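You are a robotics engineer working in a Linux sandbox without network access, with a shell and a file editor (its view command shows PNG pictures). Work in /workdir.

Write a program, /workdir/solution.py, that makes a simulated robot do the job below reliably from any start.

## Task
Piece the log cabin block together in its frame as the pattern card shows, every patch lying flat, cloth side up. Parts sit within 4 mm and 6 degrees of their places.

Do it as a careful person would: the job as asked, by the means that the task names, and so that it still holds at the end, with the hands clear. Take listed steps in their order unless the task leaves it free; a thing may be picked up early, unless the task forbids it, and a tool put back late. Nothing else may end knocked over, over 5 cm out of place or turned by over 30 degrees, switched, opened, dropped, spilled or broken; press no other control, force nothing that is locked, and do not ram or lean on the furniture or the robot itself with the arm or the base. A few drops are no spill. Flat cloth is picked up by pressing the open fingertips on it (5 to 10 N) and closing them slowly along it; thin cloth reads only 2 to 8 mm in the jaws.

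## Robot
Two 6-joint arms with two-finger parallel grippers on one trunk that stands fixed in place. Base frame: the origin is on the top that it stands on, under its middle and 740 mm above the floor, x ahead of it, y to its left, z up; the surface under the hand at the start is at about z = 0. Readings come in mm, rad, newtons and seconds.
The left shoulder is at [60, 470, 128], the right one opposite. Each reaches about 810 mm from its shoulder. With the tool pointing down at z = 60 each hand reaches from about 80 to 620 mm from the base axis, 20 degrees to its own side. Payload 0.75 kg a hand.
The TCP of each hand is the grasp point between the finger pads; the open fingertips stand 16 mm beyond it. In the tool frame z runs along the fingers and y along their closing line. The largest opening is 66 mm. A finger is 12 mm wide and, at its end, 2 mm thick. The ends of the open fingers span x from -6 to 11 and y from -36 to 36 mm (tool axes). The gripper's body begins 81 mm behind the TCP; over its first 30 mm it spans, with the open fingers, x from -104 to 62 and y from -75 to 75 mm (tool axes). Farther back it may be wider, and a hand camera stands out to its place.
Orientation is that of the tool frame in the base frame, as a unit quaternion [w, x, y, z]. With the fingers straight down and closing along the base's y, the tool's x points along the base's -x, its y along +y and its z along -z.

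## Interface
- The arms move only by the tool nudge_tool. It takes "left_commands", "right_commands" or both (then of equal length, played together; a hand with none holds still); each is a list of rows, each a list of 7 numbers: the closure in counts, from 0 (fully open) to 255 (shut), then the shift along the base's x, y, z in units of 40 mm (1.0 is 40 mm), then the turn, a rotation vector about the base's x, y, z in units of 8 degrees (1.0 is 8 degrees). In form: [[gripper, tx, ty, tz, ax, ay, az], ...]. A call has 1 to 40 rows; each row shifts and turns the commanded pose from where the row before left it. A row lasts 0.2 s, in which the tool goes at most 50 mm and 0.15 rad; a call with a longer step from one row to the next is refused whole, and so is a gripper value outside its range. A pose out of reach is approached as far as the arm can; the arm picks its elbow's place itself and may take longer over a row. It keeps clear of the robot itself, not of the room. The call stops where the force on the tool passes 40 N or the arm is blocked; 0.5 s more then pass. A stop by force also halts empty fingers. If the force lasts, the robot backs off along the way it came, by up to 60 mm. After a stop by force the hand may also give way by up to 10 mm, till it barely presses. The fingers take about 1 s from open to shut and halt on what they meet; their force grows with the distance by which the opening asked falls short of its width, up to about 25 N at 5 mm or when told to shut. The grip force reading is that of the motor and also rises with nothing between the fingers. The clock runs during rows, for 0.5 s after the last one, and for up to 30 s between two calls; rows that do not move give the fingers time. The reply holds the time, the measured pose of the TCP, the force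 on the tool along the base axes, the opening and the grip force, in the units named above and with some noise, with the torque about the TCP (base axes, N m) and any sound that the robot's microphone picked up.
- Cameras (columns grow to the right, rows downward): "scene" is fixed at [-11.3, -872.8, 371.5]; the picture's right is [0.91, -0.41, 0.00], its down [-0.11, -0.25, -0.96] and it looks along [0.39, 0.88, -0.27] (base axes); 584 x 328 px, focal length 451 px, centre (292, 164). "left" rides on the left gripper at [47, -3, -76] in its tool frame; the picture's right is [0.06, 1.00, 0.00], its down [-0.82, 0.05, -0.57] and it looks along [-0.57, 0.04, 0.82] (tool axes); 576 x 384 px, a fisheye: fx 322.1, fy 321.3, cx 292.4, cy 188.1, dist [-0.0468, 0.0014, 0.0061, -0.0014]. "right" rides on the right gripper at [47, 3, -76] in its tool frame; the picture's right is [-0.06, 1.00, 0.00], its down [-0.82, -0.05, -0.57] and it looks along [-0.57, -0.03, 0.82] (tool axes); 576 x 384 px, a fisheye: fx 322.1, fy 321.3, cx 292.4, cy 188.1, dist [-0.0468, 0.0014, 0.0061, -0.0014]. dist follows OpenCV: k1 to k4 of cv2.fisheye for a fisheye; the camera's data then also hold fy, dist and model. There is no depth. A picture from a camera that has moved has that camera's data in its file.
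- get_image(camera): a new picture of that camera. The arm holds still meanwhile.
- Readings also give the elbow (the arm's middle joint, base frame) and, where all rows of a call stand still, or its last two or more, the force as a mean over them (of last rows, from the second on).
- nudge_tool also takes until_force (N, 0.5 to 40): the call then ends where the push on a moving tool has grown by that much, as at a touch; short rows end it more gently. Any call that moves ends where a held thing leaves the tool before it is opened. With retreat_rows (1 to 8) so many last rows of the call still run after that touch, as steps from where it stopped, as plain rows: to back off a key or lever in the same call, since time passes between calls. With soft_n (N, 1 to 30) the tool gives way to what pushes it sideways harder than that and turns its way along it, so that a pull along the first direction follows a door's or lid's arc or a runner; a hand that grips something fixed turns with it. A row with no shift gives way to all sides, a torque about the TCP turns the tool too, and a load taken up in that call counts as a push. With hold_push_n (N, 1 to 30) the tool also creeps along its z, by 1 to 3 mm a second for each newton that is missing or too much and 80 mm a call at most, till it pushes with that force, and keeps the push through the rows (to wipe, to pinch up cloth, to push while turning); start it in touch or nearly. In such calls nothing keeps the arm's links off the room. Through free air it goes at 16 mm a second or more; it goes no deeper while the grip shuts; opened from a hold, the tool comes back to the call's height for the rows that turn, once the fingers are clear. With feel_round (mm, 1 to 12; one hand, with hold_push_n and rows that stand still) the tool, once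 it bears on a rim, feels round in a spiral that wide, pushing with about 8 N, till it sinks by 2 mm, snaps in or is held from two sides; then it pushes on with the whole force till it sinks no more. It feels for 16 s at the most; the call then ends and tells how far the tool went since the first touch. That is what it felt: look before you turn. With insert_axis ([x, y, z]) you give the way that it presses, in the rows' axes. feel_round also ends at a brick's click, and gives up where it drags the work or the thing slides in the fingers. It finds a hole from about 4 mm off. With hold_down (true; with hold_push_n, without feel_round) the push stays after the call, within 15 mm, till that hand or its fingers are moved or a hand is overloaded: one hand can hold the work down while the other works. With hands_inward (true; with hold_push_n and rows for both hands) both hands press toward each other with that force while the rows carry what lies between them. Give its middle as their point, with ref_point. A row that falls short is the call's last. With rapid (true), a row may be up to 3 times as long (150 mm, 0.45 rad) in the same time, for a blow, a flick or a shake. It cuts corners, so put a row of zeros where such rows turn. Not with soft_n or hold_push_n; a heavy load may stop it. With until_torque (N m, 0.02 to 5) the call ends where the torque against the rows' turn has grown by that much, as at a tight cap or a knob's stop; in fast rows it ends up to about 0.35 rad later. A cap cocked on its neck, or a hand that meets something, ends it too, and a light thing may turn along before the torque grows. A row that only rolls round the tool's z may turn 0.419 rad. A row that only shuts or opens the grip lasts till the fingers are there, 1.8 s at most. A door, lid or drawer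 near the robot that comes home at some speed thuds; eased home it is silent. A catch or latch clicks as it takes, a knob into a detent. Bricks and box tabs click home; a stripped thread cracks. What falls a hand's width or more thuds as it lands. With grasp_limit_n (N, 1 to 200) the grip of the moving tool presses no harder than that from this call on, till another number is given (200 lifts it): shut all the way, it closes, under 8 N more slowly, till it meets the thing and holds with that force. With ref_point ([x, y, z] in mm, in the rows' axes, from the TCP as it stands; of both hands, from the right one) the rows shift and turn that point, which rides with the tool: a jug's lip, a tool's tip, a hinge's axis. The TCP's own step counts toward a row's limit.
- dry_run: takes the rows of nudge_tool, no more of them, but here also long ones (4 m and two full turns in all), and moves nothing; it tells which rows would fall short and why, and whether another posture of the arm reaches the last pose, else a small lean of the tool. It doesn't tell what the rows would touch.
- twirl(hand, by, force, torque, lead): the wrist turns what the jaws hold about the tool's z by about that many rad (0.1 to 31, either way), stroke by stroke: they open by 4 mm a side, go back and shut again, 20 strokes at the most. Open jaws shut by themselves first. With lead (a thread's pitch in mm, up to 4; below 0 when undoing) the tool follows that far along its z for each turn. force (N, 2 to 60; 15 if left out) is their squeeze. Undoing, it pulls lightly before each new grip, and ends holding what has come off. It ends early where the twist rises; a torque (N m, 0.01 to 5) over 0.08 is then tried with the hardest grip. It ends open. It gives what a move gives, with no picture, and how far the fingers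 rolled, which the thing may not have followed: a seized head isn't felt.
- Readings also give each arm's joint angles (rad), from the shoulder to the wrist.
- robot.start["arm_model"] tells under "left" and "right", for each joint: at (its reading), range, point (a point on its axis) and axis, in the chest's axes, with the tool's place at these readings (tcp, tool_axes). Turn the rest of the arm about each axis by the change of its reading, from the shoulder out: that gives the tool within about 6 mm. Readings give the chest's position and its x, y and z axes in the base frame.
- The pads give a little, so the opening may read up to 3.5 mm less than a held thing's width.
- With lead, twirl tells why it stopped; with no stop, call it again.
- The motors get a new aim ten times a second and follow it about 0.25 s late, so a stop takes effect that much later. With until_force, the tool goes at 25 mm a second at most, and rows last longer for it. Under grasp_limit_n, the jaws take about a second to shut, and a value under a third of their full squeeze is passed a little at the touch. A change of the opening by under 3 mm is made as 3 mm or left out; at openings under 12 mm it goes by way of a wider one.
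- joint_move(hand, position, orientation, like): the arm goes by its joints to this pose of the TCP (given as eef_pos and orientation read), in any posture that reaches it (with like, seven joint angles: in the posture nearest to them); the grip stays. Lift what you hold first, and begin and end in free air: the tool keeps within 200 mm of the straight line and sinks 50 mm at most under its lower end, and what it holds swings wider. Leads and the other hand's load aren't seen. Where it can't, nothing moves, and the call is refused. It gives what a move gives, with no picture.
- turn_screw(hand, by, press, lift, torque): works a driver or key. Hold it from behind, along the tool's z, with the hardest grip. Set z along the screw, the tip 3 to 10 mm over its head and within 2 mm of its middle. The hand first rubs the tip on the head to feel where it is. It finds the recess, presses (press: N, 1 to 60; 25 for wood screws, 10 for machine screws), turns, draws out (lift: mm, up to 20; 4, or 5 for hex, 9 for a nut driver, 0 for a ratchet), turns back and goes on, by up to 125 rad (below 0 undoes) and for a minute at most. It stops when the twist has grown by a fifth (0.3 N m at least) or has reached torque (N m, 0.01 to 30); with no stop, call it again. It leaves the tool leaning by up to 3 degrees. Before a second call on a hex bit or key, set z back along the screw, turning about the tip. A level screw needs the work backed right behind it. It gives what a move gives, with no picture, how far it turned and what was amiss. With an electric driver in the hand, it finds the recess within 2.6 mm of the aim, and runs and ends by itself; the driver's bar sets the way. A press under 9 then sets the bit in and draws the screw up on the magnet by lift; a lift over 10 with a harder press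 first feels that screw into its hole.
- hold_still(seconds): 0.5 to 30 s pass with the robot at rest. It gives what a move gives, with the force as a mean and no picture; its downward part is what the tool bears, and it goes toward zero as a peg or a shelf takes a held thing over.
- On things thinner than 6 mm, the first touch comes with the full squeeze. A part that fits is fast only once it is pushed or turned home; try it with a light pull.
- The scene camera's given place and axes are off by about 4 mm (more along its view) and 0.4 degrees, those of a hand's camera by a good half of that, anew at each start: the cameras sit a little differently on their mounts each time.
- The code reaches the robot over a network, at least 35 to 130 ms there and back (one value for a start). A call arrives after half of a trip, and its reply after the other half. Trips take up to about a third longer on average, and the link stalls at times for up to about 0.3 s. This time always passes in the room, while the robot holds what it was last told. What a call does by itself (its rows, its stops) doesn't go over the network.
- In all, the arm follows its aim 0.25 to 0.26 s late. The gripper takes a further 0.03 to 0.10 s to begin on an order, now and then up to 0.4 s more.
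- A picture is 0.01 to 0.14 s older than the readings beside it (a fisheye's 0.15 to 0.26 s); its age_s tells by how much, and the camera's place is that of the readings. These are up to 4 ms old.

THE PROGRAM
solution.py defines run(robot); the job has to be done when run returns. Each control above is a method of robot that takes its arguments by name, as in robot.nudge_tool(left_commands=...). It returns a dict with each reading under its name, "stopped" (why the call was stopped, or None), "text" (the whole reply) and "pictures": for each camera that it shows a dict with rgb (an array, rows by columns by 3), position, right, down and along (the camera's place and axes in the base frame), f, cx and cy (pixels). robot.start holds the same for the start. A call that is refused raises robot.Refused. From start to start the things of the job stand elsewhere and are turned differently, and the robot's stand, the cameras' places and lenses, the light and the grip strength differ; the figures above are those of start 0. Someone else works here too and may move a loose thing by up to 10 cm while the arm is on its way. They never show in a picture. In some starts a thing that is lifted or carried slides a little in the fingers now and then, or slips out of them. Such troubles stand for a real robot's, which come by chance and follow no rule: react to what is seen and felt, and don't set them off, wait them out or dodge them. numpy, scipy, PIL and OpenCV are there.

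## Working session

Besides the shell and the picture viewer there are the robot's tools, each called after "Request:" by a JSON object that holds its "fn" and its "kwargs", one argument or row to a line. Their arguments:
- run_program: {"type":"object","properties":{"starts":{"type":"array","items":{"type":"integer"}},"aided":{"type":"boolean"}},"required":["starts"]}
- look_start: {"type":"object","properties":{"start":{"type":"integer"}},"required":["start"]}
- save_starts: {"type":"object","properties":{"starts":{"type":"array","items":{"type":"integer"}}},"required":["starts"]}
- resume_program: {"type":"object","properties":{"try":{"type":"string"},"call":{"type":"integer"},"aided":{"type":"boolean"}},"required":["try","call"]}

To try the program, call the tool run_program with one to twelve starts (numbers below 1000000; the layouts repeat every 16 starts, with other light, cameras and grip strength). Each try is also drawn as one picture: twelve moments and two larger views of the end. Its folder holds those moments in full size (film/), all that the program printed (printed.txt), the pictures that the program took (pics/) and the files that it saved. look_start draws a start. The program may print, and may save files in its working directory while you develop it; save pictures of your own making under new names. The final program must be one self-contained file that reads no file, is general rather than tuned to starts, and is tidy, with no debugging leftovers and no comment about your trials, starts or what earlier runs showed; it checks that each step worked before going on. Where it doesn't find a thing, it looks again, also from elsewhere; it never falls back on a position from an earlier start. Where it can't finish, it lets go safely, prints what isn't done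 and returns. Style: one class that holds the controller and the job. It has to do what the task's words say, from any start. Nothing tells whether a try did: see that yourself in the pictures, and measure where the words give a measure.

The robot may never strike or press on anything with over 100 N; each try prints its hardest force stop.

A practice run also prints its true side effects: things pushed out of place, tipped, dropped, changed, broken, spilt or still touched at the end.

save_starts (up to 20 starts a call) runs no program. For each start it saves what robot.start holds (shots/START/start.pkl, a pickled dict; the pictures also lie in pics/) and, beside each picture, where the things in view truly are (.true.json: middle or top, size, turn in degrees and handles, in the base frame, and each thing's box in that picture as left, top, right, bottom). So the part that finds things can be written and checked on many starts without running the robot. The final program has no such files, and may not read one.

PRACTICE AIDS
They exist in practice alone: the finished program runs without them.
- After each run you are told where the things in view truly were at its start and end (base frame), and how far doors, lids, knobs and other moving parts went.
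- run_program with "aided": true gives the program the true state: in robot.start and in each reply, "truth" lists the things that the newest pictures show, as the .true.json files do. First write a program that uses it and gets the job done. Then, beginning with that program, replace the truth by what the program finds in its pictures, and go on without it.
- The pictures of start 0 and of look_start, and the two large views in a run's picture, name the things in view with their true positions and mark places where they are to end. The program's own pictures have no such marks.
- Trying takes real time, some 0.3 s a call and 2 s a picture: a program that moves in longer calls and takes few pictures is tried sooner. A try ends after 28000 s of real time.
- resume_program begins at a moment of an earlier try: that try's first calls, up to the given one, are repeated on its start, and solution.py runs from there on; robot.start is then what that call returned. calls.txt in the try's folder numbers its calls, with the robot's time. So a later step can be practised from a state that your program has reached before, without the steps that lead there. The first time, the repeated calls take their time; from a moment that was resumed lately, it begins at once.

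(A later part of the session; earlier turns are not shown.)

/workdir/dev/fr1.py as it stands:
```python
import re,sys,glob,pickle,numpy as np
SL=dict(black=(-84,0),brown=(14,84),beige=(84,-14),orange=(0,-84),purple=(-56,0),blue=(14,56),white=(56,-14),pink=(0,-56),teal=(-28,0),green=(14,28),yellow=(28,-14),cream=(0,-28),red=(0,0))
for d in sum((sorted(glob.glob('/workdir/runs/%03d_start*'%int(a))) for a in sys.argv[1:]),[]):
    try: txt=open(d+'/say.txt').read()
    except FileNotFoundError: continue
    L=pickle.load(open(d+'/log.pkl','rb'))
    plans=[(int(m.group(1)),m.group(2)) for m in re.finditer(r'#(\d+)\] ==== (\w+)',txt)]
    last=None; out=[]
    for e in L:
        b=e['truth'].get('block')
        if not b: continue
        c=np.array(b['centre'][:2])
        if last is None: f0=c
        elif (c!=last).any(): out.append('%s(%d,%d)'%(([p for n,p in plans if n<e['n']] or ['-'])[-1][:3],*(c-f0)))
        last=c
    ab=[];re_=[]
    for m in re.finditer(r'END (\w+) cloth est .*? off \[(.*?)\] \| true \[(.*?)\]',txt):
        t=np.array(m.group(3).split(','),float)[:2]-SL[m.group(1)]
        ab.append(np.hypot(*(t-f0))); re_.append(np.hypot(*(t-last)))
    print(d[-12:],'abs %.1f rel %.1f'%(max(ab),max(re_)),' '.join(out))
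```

Request:
{"fn": "run_program", "kwargs": {
  "starts": [122,138,117,118,119,120,121,123,124,125,126,127],
  "aided": true
}}

```text
start 122: the program ran to its end; ended at 805 s after 459 calls; force stops 0; side effects: none; picture: runs/043_start122/film.png
truly, at the start (base frame, mm): red patch square middle [136.0, 260.0, 9.0], turned -38.0 degrees; cream patch square middle [396.0, -290.0, 9.0], turned 103.0 degrees; yellow patch strip middle [248.0, 275.0, 9.0], turned 155.0 degrees; green patch strip middle [325.0, -409.0, 9.0], turned -14.0 degrees; teal patch strip middle [462.0, -322.0, 9.0], turned 81.0 degrees; pink patch strip middle [334.0, 494.0, 9.0], turned -166.0 degrees; white patch strip middle [330.0, -190.0, 9.0], turned -4.0 degrees; blue patch strip middle [412.0, 202.0, 9.0], turned 46.0 degrees; purple patch strip middle [217.0, 400.0, 9.0], turned -40.0 degrees; orange patch strip middle [230.0, -306.0, 9.0], turned 0.0 degrees; beige patch strip middle [383.0, 328.0, 9.0], turned 175.0 degrees; brown patch strip middle [253.0, -245.0, 9.0], turned 0.0 degrees; black patch strip middle [199.0, 188.0, 9.0], turned 177.0 degrees; block frame middle [310.0, 5.0, 9.0], turned -90.0 degrees; pattern card middle [621.0, -24.0, 133.0], turned -85.0 degrees
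truly, at the end (base frame, mm): red patch square middle [311.0, 5.0, 17.0], turned -90.0 degrees; cream patch square middle [311.0, -25.0, 17.0], turned -180.0 degrees; yellow patch strip middle [340.0, -10.0, 17.0], turned 91.0 degrees; green patch strip middle [324.0, 34.0, 17.0], turned 180.0 degrees; teal patch strip middle [281.0, 3.0, 17.0], turned 90.0 degrees; pink patch strip middle [311.0, -53.0, 17.0], turned 0.0 degrees; white patch strip middle [368.0, -10.0, 17.0], turned 90.0 degrees; blue patch strip middle [324.0, 62.0, 17.0], turned -180.0 degrees; purple patch strip middle [253.0, 4.0, 17.0], turned -90.0 degrees; orange patch strip middle [309.0, -81.0, 17.0], turned 0.0 degrees; beige patch strip middle [396.0, -9.0, 17.0], turned -90.0 degrees; brown patch strip middle [324.0, 90.0, 17.0], turned 180.0 degrees; black patch strip middle [225.0, 4.0, 17.0], turned 90.0 degrees
the blue patch is not where it was
The block is pieced together.

start 138: the program ran to its end; ended at 1103 s after 558 calls; force stops 0; side effects: none; picture: runs/043_start138/film.png
truly, at the start (base frame, mm): red patch square middle [136.0, 260.0, 9.0], turned -38.0 degrees; cream patch square middle [396.0, -290.0, 9.0], turned 103.0 degrees; yellow patch strip middle [248.0, 275.0, 9.0], turned 155.0 degrees; green patch strip middle [325.0, -409.0, 9.0], turned -14.0 degrees; teal patch strip middle [462.0, -322.0, 9.0], turned 81.0 degrees; pink patch strip middle [334.0, 494.0, 9.0], turned -166.0 degrees; white patch strip middle [330.0, -190.0, 9.0], turned -4.0 degrees; blue patch strip middle [412.0, 202.0, 9.0], turned 46.0 degrees; purple patch strip middle [217.0, 400.0, 9.0], turned -40.0 degrees; orange patch strip middle [230.0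, -306.0, 9.0], turned 0.0 degrees; beige patch strip middle [383.0, 328.0, 9.0], turned 175.0 degrees; brown patch strip middle [253.0, -245.0, 9.0], turned 0.0 degrees; black patch strip middle [199.0, 188.0, 9.0], turned 177.0 degrees; block frame middle [310.0, 5.0, 9.0], turned -90.0 degrees; pattern card middle [621.0, -24.0, 133.0], turned -85.0 degrees
truly, at the end (base frame, mm): red patch square middle [311.0, 3.0, 17.0], turned -91.0 degrees; cream patch square middle [311.0, -26.0, 17.0], turned 178.0 degrees; yellow patch strip middle [339.0, -10.0, 17.0], turned 90.0 degrees; green patch strip middle [326.0, 32.0, 17.0], turned 180.0 degrees; teal patch strip middle [281.0, 5.0, 17.0], turned 90.0 degrees; pink patch strip middle [310.0, -53.0, 17.0], turned 0.0 degrees; white patch strip middle [368.0, -9.0, 17.0], turned 90.0 degrees; blue patch strip middle [325.0, 62.0, 17.0], turned -1.0 degrees; purple patch strip middle [253.0, 4.0, 17.0], turned -90.0 degrees; orange patch strip middle [312.0, -81.0, 17.0], turned 0.0 degrees; beige patch strip middle [396.0, -9.0, 17.0], turned -90.0 degrees; brown patch strip middle [323.0, 90.0, 17.0], turned -180.0 degrees; black patch strip middle [226.0, 5.0, 17.0], turned 90.0 degrees
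the orange patch is not where it was
the blue patch slipped out of the fingers
The block is pieced together.

start 117: the program ran to its end; ended at 805 s after 456 calls; force stops 0; side effects: none; picture: runs/043_start117/film.png
truly, at the start (base frame, mm): red patch square middle [246.0, 269.0, 9.0], turned 34.0 degrees; cream patch square middle [128.0, -193.0, 9.0], turned -164.0 degrees; yellow patch strip middle [336.0, 396.0, 9.0], turned -52.0 degrees; green patch strip middle [466.0, -210.0, 9.0], turned -137.0 degrees; teal patch strip middle [476.0, -35.0, 9.0], turned 83.0 degrees; pink patch strip middle [463.0, 169.0, 9.0], turned 81.0 degrees; white patch strip middle [312.0, -157.0, 9.0], turned -13.0 degrees; blue patch strip middle [349.0, 256.0, 9.0], turned -155.0 degrees; purple patch strip middle [471.0, 450.0, 9.0], turned 14.0 degrees; orange patch strip middle [210.0, -325.0, 9.0], turned -139.0 degrees; beige patch strip middle [117.0, 284.0, 9.0], turned 171.0 degrees; brown patch strip middle [339.0, -367.0, 9.0], turned 95.0 degrees; black patch strip middle [228.0, 171.0, 9.0], turned 1.0 degrees; block frame middle [310.0, 5.0, 9.0], turned -90.0 degrees; pattern card middle [641.0, 29.0, 133.0], turned -95.0 degrees
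truly, at the end (base frame, mm): red patch square middle [310.0, 5.0, 17.0], turned 0.0 degrees; cream patch square middle [311.0, -25.0, 17.0], turned 180.0 degrees; yellow patch strip middle [339.0, -10.0, 17.0], turned 90.0 degrees; green patch strip middle [325.0, 34.0, 17.0], turned 180.0 degrees; teal patch strip middle [282.0, 6.0, 17.0], turned -90.0 degrees; pink patch strip middle [312.0, -53.0, 17.0], turned 0.0 degrees; white patch strip middle [369.0, -10.0, 17.0], turned 90.0 degrees; blue patch strip middle [326.0, 62.0, 17.0], turned 180.0 degrees; purple patch strip middle [253.0, 4.0, 17.0], turned -90.0 degrees; orange patch strip middle [310.0, -81.0, 17.0], turned -180.0 degrees; beige patch strip middle [396.0, -10.0, 17.0], turned -90.0 degrees; brown patch strip middle [324.0, 89.0, 17.0], turned -180.0 degrees; black patch strip middle [226.0, 4.0, 17.0], turned -90.0 degrees
The block is pieced together.

start 118: the program ran to its end; ended at 937 s after 514 calls; force stops 0; side effects: none; picture: runs/043_start118/film.png
truly, at the start (base frame, mm): red patch square middle [203.0, 210.0, 9.0], turned 79.0 degrees; cream patch square middle [223.0, -501.0, 9.0], turned 148.0 degrees; yellow patch strip middle [551.0, 283.0, 9.0], turned -79.0 degrees; green patch strip middle [558.0, -345.0, 9.0], turned -168.0 degrees; teal patch strip middle [384.0, -400.0, 9.0], turned 124.0 degrees; pink patch strip middle [318.0, 358.0, 9.0], turned 62.0 degrees; white patch strip middle [237.0, -381.0, 9.0], turned 172.0 degrees; blue patch strip middle [151.0, 296.0, 9.0], turned 130.0 degrees; purple patch strip middle [455.0, 371.0, 9.0], turned 17.0 degrees; orange patch strip middle [309.0, -260.0, 9.0], turned -3.0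 degrees; beige patch strip middle [354.0, 196.0, 9.0], turned -177.0 degrees; brown patch strip middle [407.0, -311.0, 9.0], turned 2.0 degrees; black patch strip middle [231.0, 93.0, 9.0], turned -23.0 degrees; block frame middle [360.0, -95.0, 9.0], turned -90.0 degrees; pattern card middle [637.0, -49.0, 133.0], turned -102.0 degrees
truly, at the end (base frame, mm): red patch square middle [360.0, -94.0, 17.0], turned -90.0 degrees; cream patch square middle [360.0, -124.0, 17.0], turned -90.0 degrees; yellow patch strip middle [389.0, -108.0, 17.0], turned -90.0 degrees; green patch strip middle [374.0, -65.0, 17.0], turned -180.0 degrees; teal patch strip middle [330.0, -94.0, 17.0], turned -90.0 degrees; pink patch strip middle [361.0, -152.0, 17.0], turned 180.0 degrees; white patch strip middle [418.0, -109.0, 17.0], turned -90.0 degrees; blue patch strip middle [374.0, -36.0, 17.0], turned 0.0 degrees; purple patch strip middle [302.0, -93.0, 17.0], turned 90.0 degrees; orange patch strip middle [361.0, -180.0, 17.0], turned 0.0 degrees; beige patch strip middle [445.0, -107.0, 17.0], turned 90.0 degrees; brown patch strip middle [375.0, -9.0, 17.0], turned -180.0 degrees; black patch strip middle [275.0, -94.0, 17.0], turned 90.0 degrees; peg board middle [335.0, 830.0, 12.0], turned -90.0 degrees
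The block is pieced together.

start 119: the program ran to its end; ended at 794 s after 439 calls; force stops 0; side effects: none; picture: runs/043_start119/film.png
truly, at the start (base frame, mm): red patch square middle [494.0, 160.0, 9.0], turned 143.0 degrees; cream patch square middle [464.0, -189.0, 9.0], turned 92.0 degrees; yellow patch strip middle [310.0, 458.0, 9.0], turned 78.0 degrees; green patch strip middle [514.0, -395.0, 9.0], turned -1.0 degrees; teal patch strip middle [401.0, -273.0, 9.0], turned 163.0 degrees; pink patch strip middle [287.0, 365.0, 9.0], turned -20.0 degrees; white patch strip middle [253.0, -185.0, 9.0], turned -20.0 degrees; blue patch strip middle [602.0, 263.0, 9.0], turned 6.0 degrees; purple patch strip middle [444.0, 368.0, 9.0], turned -106.0 degrees; orange patch strip middle [381.0, -387.0, 9.0], turned -48.0 degrees; beige patch strip middle [297.0, 305.0, 9.0], turned 2.0 degrees; brown patch strip middle [190.0, -308.0, 9.0], turned -162.0 degrees; black patch strip middle [309.0, 216.0, 9.0], turned -25.0 degrees; block frame middle [360.0, 5.0, 9.0], turned -90.0 degrees; pattern card middle [670.0, -47.0, 133.0], turned -98.0 degrees
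truly, at the end (base frame, mm): red patch square middle [361.0, 6.0, 17.0], turned 0.0 degrees; cream patch square middle [361.0, -25.0, 17.0], turned -178.0 degrees; yellow patch strip middle [390.0, -9.0, 17.0], turned 91.0 degrees; green patch strip middle [375.0, 35.0, 17.0], turned -179.0 degrees; teal patch strip middle [331.0, 6.0, 17.0], turned -90.0 degrees; pink patch strip middle [360.0, -53.0, 17.0], turned -180.0 degrees; white patch strip middle [418.0, -7.0, 17.0], turned -90.0 degrees; blue patch strip middle [375.0, 63.0, 17.0], turned -180.0 degrees; purple patch strip middle [303.0, 5.0, 17.0], turned -90.0 degrees; orange patch strip middle [360.0, -80.0, 17.0], turned 0.0 degrees; beige patch strip middle [446.0, -8.0, 17.0], turned 90.0 degrees; brown patch strip middle [373.0, 90.0, 17.0], turned 0.0 degrees; black patch strip middle [275.0, 6.0, 17.0], turned -90.0 degrees
the brown patch is not where it was
The block is pieced together.

start 120: the program ran to its end; ended at 875 s after 506 calls; force stops 0; side effects: none; picture: runs/043_start120/film.png
truly, at the start (base frame, mm): red patch square middle [429.0, 341.0, 9.0], turned 21.0 degrees; cream patch square middle [461.0, -146.0, 9.0], turned 59.0 degrees; yellow patch strip middle [403.0, 493.0, 9.0], turned 2.0 degrees; green patch strip middle [437.0, -363.0, 9.0], turned -139.0 degrees; teal patch strip middle [517.0, -146.0, 9.0], turned -89.0 degrees; pink patch strip middle [334.0, 406.0, 9.0], turned 131.0 degrees; white patch strip middle [339.0, -301.0, 9.0], turned -1.0 degrees; blue patch strip middle [190.0, 232.0, 9.0], turned -92.0 degrees; purple patch strip middle [550.0, 401.0, 9.0], turned 57.0 degrees; orange patch strip middle [365.0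, -224.0, 9.0], turned -166.0 degrees; beige patch strip middle [357.0, 271.0, 9.0], turned 0.0 degrees; brown patch strip middle [137.0, -301.0, 9.0], turned 159.0 degrees; black patch strip middle [343.0, 199.0, 9.0], turned 10.0 degrees; block frame middle [360.0, 5.0, 9.0], turned -90.0 degrees; pattern card middle [666.0, 47.0, 133.0], turned -85.0 degrees
truly, at the end (base frame, mm): red patch square middle [359.0, 5.0, 17.0], turned 180.0 degrees; cream patch square middle [359.0, -23.0, 17.0], turned 90.0 degrees; yellow patch strip middle [386.0, -8.0, 17.0], turned 90.0 degrees; green patch strip middle [373.0, 35.0, 17.0], turned -1.0 degrees; teal patch strip middle [330.0, 4.0, 17.0], turned -90.0 degrees; pink patch strip middle [360.0, -53.0, 17.0], turned 0.0 degrees; white patch strip middle [417.0, -7.0, 17.0], turned -90.0 degrees; blue patch strip middle [374.0, 63.0, 17.0], turned 0.0 degrees; purple patch strip middle [302.0, 7.0, 17.0], turned -91.0 degrees; orange patch strip middle [360.0, -80.0, 17.0], turned 180.0 degrees; beige patch strip middle [444.0, -8.0, 17.0], turned 90.0 degrees; brown patch strip middle [372.0, 90.0, 17.0], turned 0.0 degrees; black patch strip middle [274.0, 5.0, 17.0], turned -90.0 degrees
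The block is pieced together.

start 121: the program ran to its end; ended at 846 s after 507 calls; force stops 0; side effects: none; picture: runs/043_start121/film.png
truly, at the start (base frame, mm): red patch square middle [322.0, 357.0, 9.0], turned 72.0 degrees; cream patch square middle [589.0, -236.0, 9.0], turned 124.0 degrees; yellow patch strip middle [495.0, 223.0, 9.0], turned -15.0 degrees; green patch strip middle [92.0, -128.0, 9.0], turned 165.0 degrees; teal patch strip middle [111.0, -281.0, 9.0], turned -112.0 degrees; pink patch strip middle [460.0, 455.0, 9.0], turned -172.0 degrees; white patch strip middle [168.0, -112.0, 9.0], turned -83.0 degrees; blue patch strip middle [286.0, 237.0, 9.0], turned 8.0 degrees; purple patch strip middle [211.0, 362.0, 9.0], turned 4.0 degrees; orange patch strip middle [441.0, -392.0, 9.0], turned -44.0 degrees; beige patch strip middle [395.0, 298.0, 9.0], turned -3.0 degrees; brown patch strip middle [416.0, -174.0, 9.0], turned 160.0 degrees; black patch strip middle [386.0, 159.0, 9.0], turned -2.0 degrees; block frame middle [360.0, 5.0, 9.0], turned -90.0 degrees; pattern card middle [671.0, 86.0, 133.0], turned -95.0 degrees
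truly, at the end (base frame, mm): red patch square middle [362.0, 4.0, 17.0], turned -90.0 degrees; cream patch square middle [361.0, -26.0, 17.0], turned -180.0 degrees; yellow patch strip middle [390.0, -10.0, 17.0], turned -90.0 degrees; green patch strip middle [374.0, 34.0, 17.0], turned 0.0 degrees; teal patch strip middle [332.0, 4.0, 17.0], turned -90.0 degrees; pink patch strip middle [361.0, -53.0, 17.0], turned 0.0 degrees; white patch strip middle [419.0, -8.0, 17.0], turned 90.0 degrees; blue patch strip middle [375.0, 62.0, 17.0], turned 0.0 degrees; purple patch strip middle [303.0, 5.0, 17.0], turned -90.0 degrees; orange patch strip middle [360.0, -81.0, 17.0], turned 0.0 degrees; beige patch strip middle [446.0, -8.0, 17.0], turned 90.0 degrees; brown patch strip middle [375.0, 90.0, 17.0], turned 0.0 degrees; black patch strip middle [276.0, 4.0, 17.0], turned -90.0 degrees
the yellow patch is not seen in the fingers
The block is pieced together.

start 123: the program ran to its end; ended at 784 s after 434 calls; force stops 0; side effects: none; picture: runs/043_start123/film.png
truly, at the start (base frame, mm): red patch square middle [438.0, 290.0, 9.0], turned -129.0 degrees; cream patch square middle [208.0, -292.0, 9.0], turned 173.0 degrees; yellow patch strip middle [486.0, 203.0, 9.0], turned 82.0 degrees; green patch strip middle [313.0, -413.0, 9.0], turned -22.0 degrees; teal patch strip middle [412.0, -224.0, 9.0], turned 27.0 degrees; pink patch strip middle [516.0, 356.0, 9.0], turned -18.0 degrees; white patch strip middle [264.0, -244.0, 9.0], turned 5.0 degrees; blue patch strip middle [155.0, 291.0, 9.0], turned -173.0 degrees; purple patch strip middle [224.0, 436.0, 9.0], turned 43.0 degrees; orange patch strip middle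 [512.0, -409.0, 9.0], turned -102.0 degrees; beige patch strip middle [199.0, 206.0, 9.0], turned 170.0 degrees; brown patch strip middle [435.0, -356.0, 9.0], turned -98.0 degrees; black patch strip middle [359.0, 137.0, 9.0], turned 4.0 degrees; block frame middle [360.0, -45.0, 9.0], turned -90.0 degrees; pattern card middle [655.0, 58.0, 133.0], turned -88.0 degrees
truly, at the end (base frame, mm): red patch square middle [359.0, -46.0, 17.0], turned 0.0 degrees; cream patch square middle [359.0, -75.0, 17.0], turned -180.0 degrees; yellow patch strip middle [390.0, -59.0, 17.0], turned -90.0 degrees; green patch strip middle [373.0, -15.0, 17.0], turned 179.0 degrees; teal patch strip middle [329.0, -45.0, 17.0], turned 90.0 degrees; pink patch strip middle [359.0, -103.0, 17.0], turned -180.0 degrees; white patch strip middle [418.0, -58.0, 17.0], turned 90.0 degrees; blue patch strip middle [372.0, 13.0, 17.0], turned 0.0 degrees; purple patch strip middle [302.0, -45.0, 17.0], turned 90.0 degrees; orange patch strip middle [361.0, -130.0, 17.0], turned -180.0 degrees; beige patch strip middle [445.0, -58.0, 17.0], turned -90.0 degrees; brown patch strip middle [372.0, 40.0, 17.0], turned 0.0 degrees; black patch strip middle [275.0, -44.0, 17.0], turned -90.0 degrees
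The block is pieced together.

start 124: the program ran to its end; ended at 833 s after 493 calls; force stops 0; side effects: none; picture: runs/043_start124/film.png
truly, at the start (base frame, mm): red patch square middle [431.0, 233.0, 9.0], turned -166.0 degrees; cream patch square middle [413.0, -336.0, 9.0], turned 140.0 degrees; yellow patch strip middle [242.0, 431.0, 9.0], turned 153.0 degrees; green patch strip middle [291.0, -296.0, 9.0], turned -147.0 degrees; teal patch strip middle [487.0, -238.0, 9.0], turned 26.0 degrees; pink patch strip middle [197.0, 270.0, 9.0], turned -114.0 degrees; white patch strip middle [210.0, -342.0, 9.0], turned -72.0 degrees; blue patch strip middle [348.0, 325.0, 9.0], turned -84.0 degrees; purple patch strip middle [391.0, 430.0, 9.0], turned -13.0 degrees; orange patch strip middle [341.0, -164.0, 9.0], turned -166.0 degrees; beige patch strip middle [614.0, 403.0, 9.0], turned -60.0 degrees; brown patch strip middle [282.0, -236.0, 9.0], turned -3.0 degrees; black patch strip middle [328.0, 162.0, 9.0], turned -6.0 degrees; block frame middle [360.0, 5.0, 9.0], turned -90.0 degrees; pattern card middle [634.0, 59.0, 133.0], turned -97.0 degrees
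truly, at the end (base frame, mm): red patch square middle [361.0, 4.0, 17.0], turned 90.0 degrees; cream patch square middle [362.0, -25.0, 17.0], turned -178.0 degrees; yellow patch strip middle [390.0, -10.0, 17.0], turned -91.0 degrees; green patch strip middle [375.0, 34.0, 17.0], turned 0.0 degrees; teal patch strip middle [331.0, 6.0, 17.0], turned 89.0 degrees; pink patch strip middle [360.0, -54.0, 17.0], turned -180.0 degrees; white patch strip middle [419.0, -11.0, 17.0], turned 90.0 degrees; blue patch strip middle [374.0, 61.0, 17.0], turned 0.0 degrees; purple patch strip middle [303.0, 6.0, 17.0], turned -90.0 degrees; orange patch strip middle [362.0, -81.0, 17.0], turned -180.0 degrees; beige patch strip middle [446.0, -11.0, 17.0], turned -90.0 degrees; brown patch strip middle [374.0, 89.0, 17.0], turned 180.0 degrees; black patch strip middle [276.0, 5.0, 17.0], turned -90.0 degrees
the orange patch is not where it was
the pink patch is not where it was
The block is pieced together.

start 125: the program ran to its end; ended at 1069 s after 556 calls; force stops 0; side effects: none; picture: runs/043_start125/film.png
truly, at the start (base frame, mm): red patch square middle [494.0, 415.0, 9.0], turned 77.0 degrees; cream patch square middle [478.0, -344.0, 9.0], turned -155.0 degrees; yellow patch strip middle [635.0, 363.0, 9.0], turned -143.0 degrees; green patch strip middle [589.0, -212.0, 9.0], turned -90.0 degrees; teal patch strip middle [484.0, -221.0, 9.0], turned 16.0 degrees; pink patch strip middle [339.0, 426.0, 9.0], turned -17.0 degrees; white patch strip middle [426.0, -144.0, 9.0], turned 177.0 degrees; blue patch strip middle [225.0, 471.0, 9.0], turned -106.0 degrees; purple patch strip middle [436.0, 292.0, 9.0], turned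 44.0 degrees; orange patch strip middle [284.0, -323.0, 9.0], turned -29.0 degrees; beige patch strip middle [262.0, 309.0, 9.0], turned -145.0 degrees; brown patch strip middle [155.0, -150.0, 9.0], turned 177.0 degrees; black patch strip middle [240.0, 172.0, 9.0], turned 172.0 degrees; block frame middle [360.0, 5.0, 9.0], turned -90.0 degrees; pattern card middle [612.0, 80.0, 133.0], turned -89.0 degrees
truly, at the end (base frame, mm): red patch square middle [361.0, 5.0, 17.0], turned -90.0 degrees; cream patch square middle [360.0, -24.0, 17.0], turned -91.0 degrees; yellow patch strip middle [390.0, -11.0, 17.0], turned -91.0 degrees; green patch strip middle [374.0, 35.0, 17.0], turned 180.0 degrees; teal patch strip middle [331.0, 6.0, 17.0], turned 90.0 degrees; pink patch strip middle [361.0, -52.0, 17.0], turned 180.0 degrees; white patch strip middle [418.0, -10.0, 17.0], turned 90.0 degrees; blue patch strip middle [374.0, 63.0, 17.0], turned -180.0 degrees; purple patch strip middle [302.0, 5.0, 17.0], turned -90.0 degrees; orange patch strip middle [360.0, -80.0, 17.0], turned 0.0 degrees; beige patch strip middle [446.0, -8.0, 17.0], turned -90.0 degrees; brown patch strip middle [373.0, 90.0, 17.0], turned 0.0 degrees; black patch strip middle [275.0, 4.0, 17.0], turned 90.0 degrees
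the yellow patch is not where it should be
The block is pieced together.

start 126: the program ran to its end; ended at 857 s after 495 calls; force stops 0; side effects: none; picture: runs/043_start126/film.png
truly, at the start (base frame, mm): red patch square middle [319.0, 252.0, 9.0], turned 90.0 degrees; cream patch square middle [414.0, -275.0, 9.0], turned -62.0 degrees; yellow patch strip middle [405.0, 419.0, 9.0], turned -98.0 degrees; green patch strip middle [418.0, -195.0, 9.0], turned 60.0 degrees; teal patch strip middle [247.0, -408.0, 9.0], turned -165.0 degrees; pink patch strip middle [465.0, 179.0, 9.0], turned -156.0 degrees; white patch strip middle [189.0, 22.0, 9.0], turned -70.0 degrees; blue patch strip middle [277.0, 451.0, 9.0], turned -155.0 degrees; purple patch strip middle [481.0, 317.0, 9.0], turned -173.0 degrees; orange patch strip middle [518.0, -411.0, 9.0], turned 177.0 degrees; beige patch strip middle [196.0, 293.0, 9.0], turned -45.0 degrees; brown patch strip middle [146.0, -148.0, 9.0], turned -30.0 degrees; black patch strip middle [229.0, 173.0, 9.0], turned -2.0 degrees; block frame middle [360.0, 5.0, 9.0], turned -90.0 degrees; pattern card middle [663.0, 18.0, 133.0], turned -89.0 degrees
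truly, at the end (base frame, mm): red patch square middle [360.0, 6.0, 17.0], turned -91.0 degrees; cream patch square middle [361.0, -22.0, 17.0], turned -1.0 degrees; yellow patch strip middle [389.0, -10.0, 17.0], turned -90.0 degrees; green patch strip middle [373.0, 34.0, 17.0], turned 179.0 degrees; teal patch strip middle [331.0, 7.0, 17.0], turned -90.0 degrees; pink patch strip middle [361.0, -54.0, 17.0], turned -180.0 degrees; white patch strip middle [418.0, -10.0, 17.0], turned 90.0 degrees; blue patch strip middle [373.0, 62.0, 17.0], turned -180.0 degrees; purple patch strip middle [302.0, 5.0, 17.0], turned 90.0 degrees; orange patch strip middle [360.0, -81.0, 17.0], turned -180.0 degrees; beige patch strip middle [446.0, -9.0, 17.0], turned 90.0 degrees; brown patch strip middle [373.0, 90.0, 17.0], turned 0.0 degrees; black patch strip middle [275.0, 5.0, 17.0], turned -90.0 degrees
the pink patch is not where it was
The block is pieced together.

start 127: the program ran to its end; ended at 827 s after 470 calls; force stops 0; side effects: none; picture: runs/043_start127/film.png
truly, at the start (base frame, mm): red patch square middle [447.0, 376.0, 9.0], turned -75.0 degrees; cream patch square middle [534.0, -354.0, 9.0], turned -141.0 degrees; yellow patch strip middle [534.0, 251.0, 9.0], turned -63.0 degrees; green patch strip middle [475.0, -355.0, 9.0], turned 65.0 degrees; teal patch strip middle [209.0, -366.0, 9.0], turned -86.0 degrees; pink patch strip middle [544.0, 373.0, 9.0], turned 165.0 degrees; white patch strip middle [243.0, -162.0, 9.0], turned -17.0 degrees; blue patch strip middle [158.0, 30.0, 9.0], turned -78.0 degrees; purple patch strip middle [190.0, 420.0, 9.0], turned 76.0 degrees; orange patch strip middle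 [380.0, -339.0, 9.0], turned 82.0 degrees; beige patch strip middle [325.0, 284.0, 9.0], turned 26.0 degrees; brown patch strip middle [314.0, -227.0, 9.0], turned -2.0 degrees; black patch strip middle [261.0, 187.0, 9.0], turned -175.0 degrees; block frame middle [360.0, 5.0, 9.0], turned -90.0 degrees; pattern card middle [686.0, 10.0, 133.0], turned -92.0 degrees
truly, at the end (base frame, mm): red patch square middle [361.0, 4.0, 17.0], turned -90.0 degrees; cream patch square middle [360.0, -24.0, 17.0], turned -90.0 degrees; yellow patch strip middle [390.0, -9.0, 17.0], turned -90.0 degrees; green patch strip middle [374.0, 34.0, 17.0], turned 179.0 degrees; teal patch strip middle [330.0, 5.0, 17.0], turned 90.0 degrees; pink patch strip middle [361.0, -53.0, 17.0], turned 0.0 degrees; white patch strip middle [419.0, -9.0, 17.0], turned -90.0 degrees; blue patch strip middle [374.0, 62.0, 17.0], turned 0.0 degrees; purple patch strip middle [303.0, 4.0, 17.0], turned -90.0 degrees; orange patch strip middle [360.0, -81.0, 17.0], turned 0.0 degrees; beige patch strip middle [446.0, -8.0, 17.0], turned 90.0 degrees; brown patch strip middle [374.0, 90.0, 17.0], turned -180.0 degrees; black patch strip middle [276.0, 5.0, 17.0], turned 90.0 degrees
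The block is pieced together.
```

```bash
cd /workdir/dev; python3 fr1.py 43; grep -h "WATCH purple" ../runs/043_start1{22,38}/say.txt | cut -c1-150; grep -n "not seen in the fingers" -B12 -A14 ../runs/043_start121/say.txt | cut -c1-180
```

```text
043_start117 abs 3.2 rel 2.2 bla(0,-1) ora(1,0) pur(1,-1)
043_start118 abs 3.0 rel 2.2 bla(0,1)
043_start119 abs 2.8 rel 2.2 bla(0,-1) bro(1,-1) bei(1,0)
043_start120 abs 2.8 rel 2.8 bla(0,-1) bei(0,0) ora(1,0) pur(-1,0)
043_start121 abs 3.2 rel 2.8 bla(0,-1) bro(1,-1)
043_start122 abs 2.2 rel 2.8 bla(0,-1) bro(1,-1) bei(0,0) ora(1,0)
043_start123 abs 3.0 rel 3.0 bei(-1,0) ora(0,0)
043_start124 abs 3.6 rel 2.8 bro(1,-1) bei(1,0) bei(1,-1)
043_start125 abs 2.8 rel 2.8 bla(0,-1) bei(0,0)
043_start126 abs 3.2 rel 3.2 bla(0,-1)
043_start127 abs 3.0 rel 3.0 bla(0,-1) bro(1,-1) bei(0,-1) ora(1,0)
043_start138 abs 3.2 rel 3.0 bla(0,-1) bro(1,-1) bei(1,0)
[368 #198] WATCH purple cloth est [252.    2.2  64.2] yaw -90.2 tilt 5.2 held [ 2.2  0.  14.9] | true [256.0, 2.0, 63.0] -90.0 tilt 8 err [-4.   0.2  
[370 #200] WATCH purple cloth est [252.7   3.7  39.4] yaw -90.2 tilt 0.6 held [ 3.   0.  15.1] | true [256.0, 3.0, 38.0] -90.0 tilt 2 err [-3.3  0.7  
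[616 #267] WATCH purple cloth est [251.3   1.4  64.5] yaw -89.9 tilt 4.6 held [ 2.1 -0.1 15.7] | true [255.0, 4.0, 63.0] -90.0 tilt 7 err [-3.7 -2.6  
[618 #269] WATCH purple cloth est [253.2   2.4  38.9] yaw -89.9 tilt 0.9 held [ 3.  -0.1 15.9] | true [257.0, 4.0, 38.0] -90.0 tilt 2 err [-3.8 -1.6  
372-[674 #398] match l dcam [-0.4 -0.3 -0.3] [2. 1. 0.] sh81 bei:-8-9 blu:77-8 bro:59-- fra:--98 gre:9-6- whi:999- yel:8896
373-[677 #400]   travel l [501. 223.  52.] err [ 0.2 -0.1 -2.2] [2. 3. 4.]
374-[677 #401] match l dcam [-0.4  0.1  0.3] [-0.  1.  0.] sh76 bro:-9-- fra:7597 yel:8886
375-[678 #402]   settle True (1.4 -1.3 1.6|-1)
376-[680 #404]   settle True (0.2 0.6 1.0|-2) (-0.9 0.5 0.2|-2)
377-[687 #407]   travel l [390. -10.  81.] err [-2.1 -0.1 -1.1] [-1. -1.  0.]
378-[687 #408] match l dcam [-0.2 -0.3  0. ] [-1. -1.  0.] sh81 bei:88-- bla:88-- fra:---8 gre:-839 ora:9--- pur:89-- tea:499- whi:88-- yel:8758
379-[687 #408] WATCH yellow cloth est [390.2  -9.7  62.9] yaw -90.7 tilt 0.1 held [ 3.5 -0.3 17.2] | true [386.0, -10.0, 63.0] -90.0 tilt 0 err [ 4.2  0.3 -0.1]
380-[689 #409]   settle True (1.1 -0.4 -1.0|-1)
381-[689 #410] match l dcam [-0.7 -0.2  0.2] [-0. -1.  1.] sh80 bei:98-- bla:88-- fra:---8 gre:-869 ora:98-- pin:-82- pur:89-- tea:49-- whi:68-- yel:-369
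382-[689 #410] match l dcam [-0.7 -0.2  0.2] [-0. -1.  1.] sh80 bei:98-- bla:88-- fra:---8 gre:-869 ora:98-- pin:-82- pur:89-- tea:49-- whi:68-- yel:-369
383-[689 #410] match l dcam [-0.7 -0.2  0.2] [-0. -1.  1.] sh80 bei:98-- bla:88-- fra:---8 gre:-869 ora:98-- pin:-82- pur:89-- tea:49-- whi:68-- yel:-369
384:PRINT the yellow patch is not seen in the fingers
385-[695 #412]   travel l [ 167. -106.   82.] err [-2.1  2.1  0.8] [-2. -2.  2.]
386-[697 #413]   settle True (-1.0 -2.6 -0.6|0)
387-[699 #415]   settle True (-1.5 -1.0 1.7|-0) (0.6 -0.5 0.9|-2)
388-[702 #419] match l dcam [-0.7  0.2 -0.7] [-0.  2.  1.] sh79 bla:84-8 fra:8888 ora:958- pur:8--9 yel:8858
389-[709 #420]   travel l [203. -71. 107.] err [ 0.1  0.4 -0.3] [-10.   1.   3.]
390-[709 #421] match l dcam [-0.   0.2  0.2] [-1.  0.  0.] sh70 bla:76-- fra:8655 ora:-88- pin:8--9 pur:88-8 tea:868- yel:8788
391-[709 #421] MEASURED yellow cloth est [ 170.2 -108.7    9. ] yaw -89.3 tilt 0.0 | true [166.0, -108.0, 9.0] -89.0 tilt 0 err [ 4.2 -0.7 -0. ]
392-[709 #421] ==== yellow right cost 0.2 lay lean 5 [ 2.62  0.   17.16] 46.0 [393.  -9.  17.] 0.3s
393-[714 #422]   travel l [302. 470. 260.] err [2.3 0.6 1.6] [ 1.  0. -1.]
394-[718 #423]   travel r [ 172. -149.   98.] err [-1.2  1.4 -1. ] [ 8. -2.  3.]
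395-[718 #424] match r dcam [-0.4 -0.1  0.1] [0. 1. 1.] sh77 bla:783- bro:888- fra:8567 pur:8-9- yel:8786
396-[721 #426]   travel r [ 171. -107.   55.] err [ 0.9 -0.6  1.2] [ 1.  2. -2.]
397-[721 #427] match r dcam [-0.3 -0.6  0.3] [0. 0. 0.] sh79 bla:---4 fra:8777 ora:9--- yel:8886
398-[724 #429]   settle True (0.3 2.2 1.4|3) (0.9 1.0 0.5|0)
```

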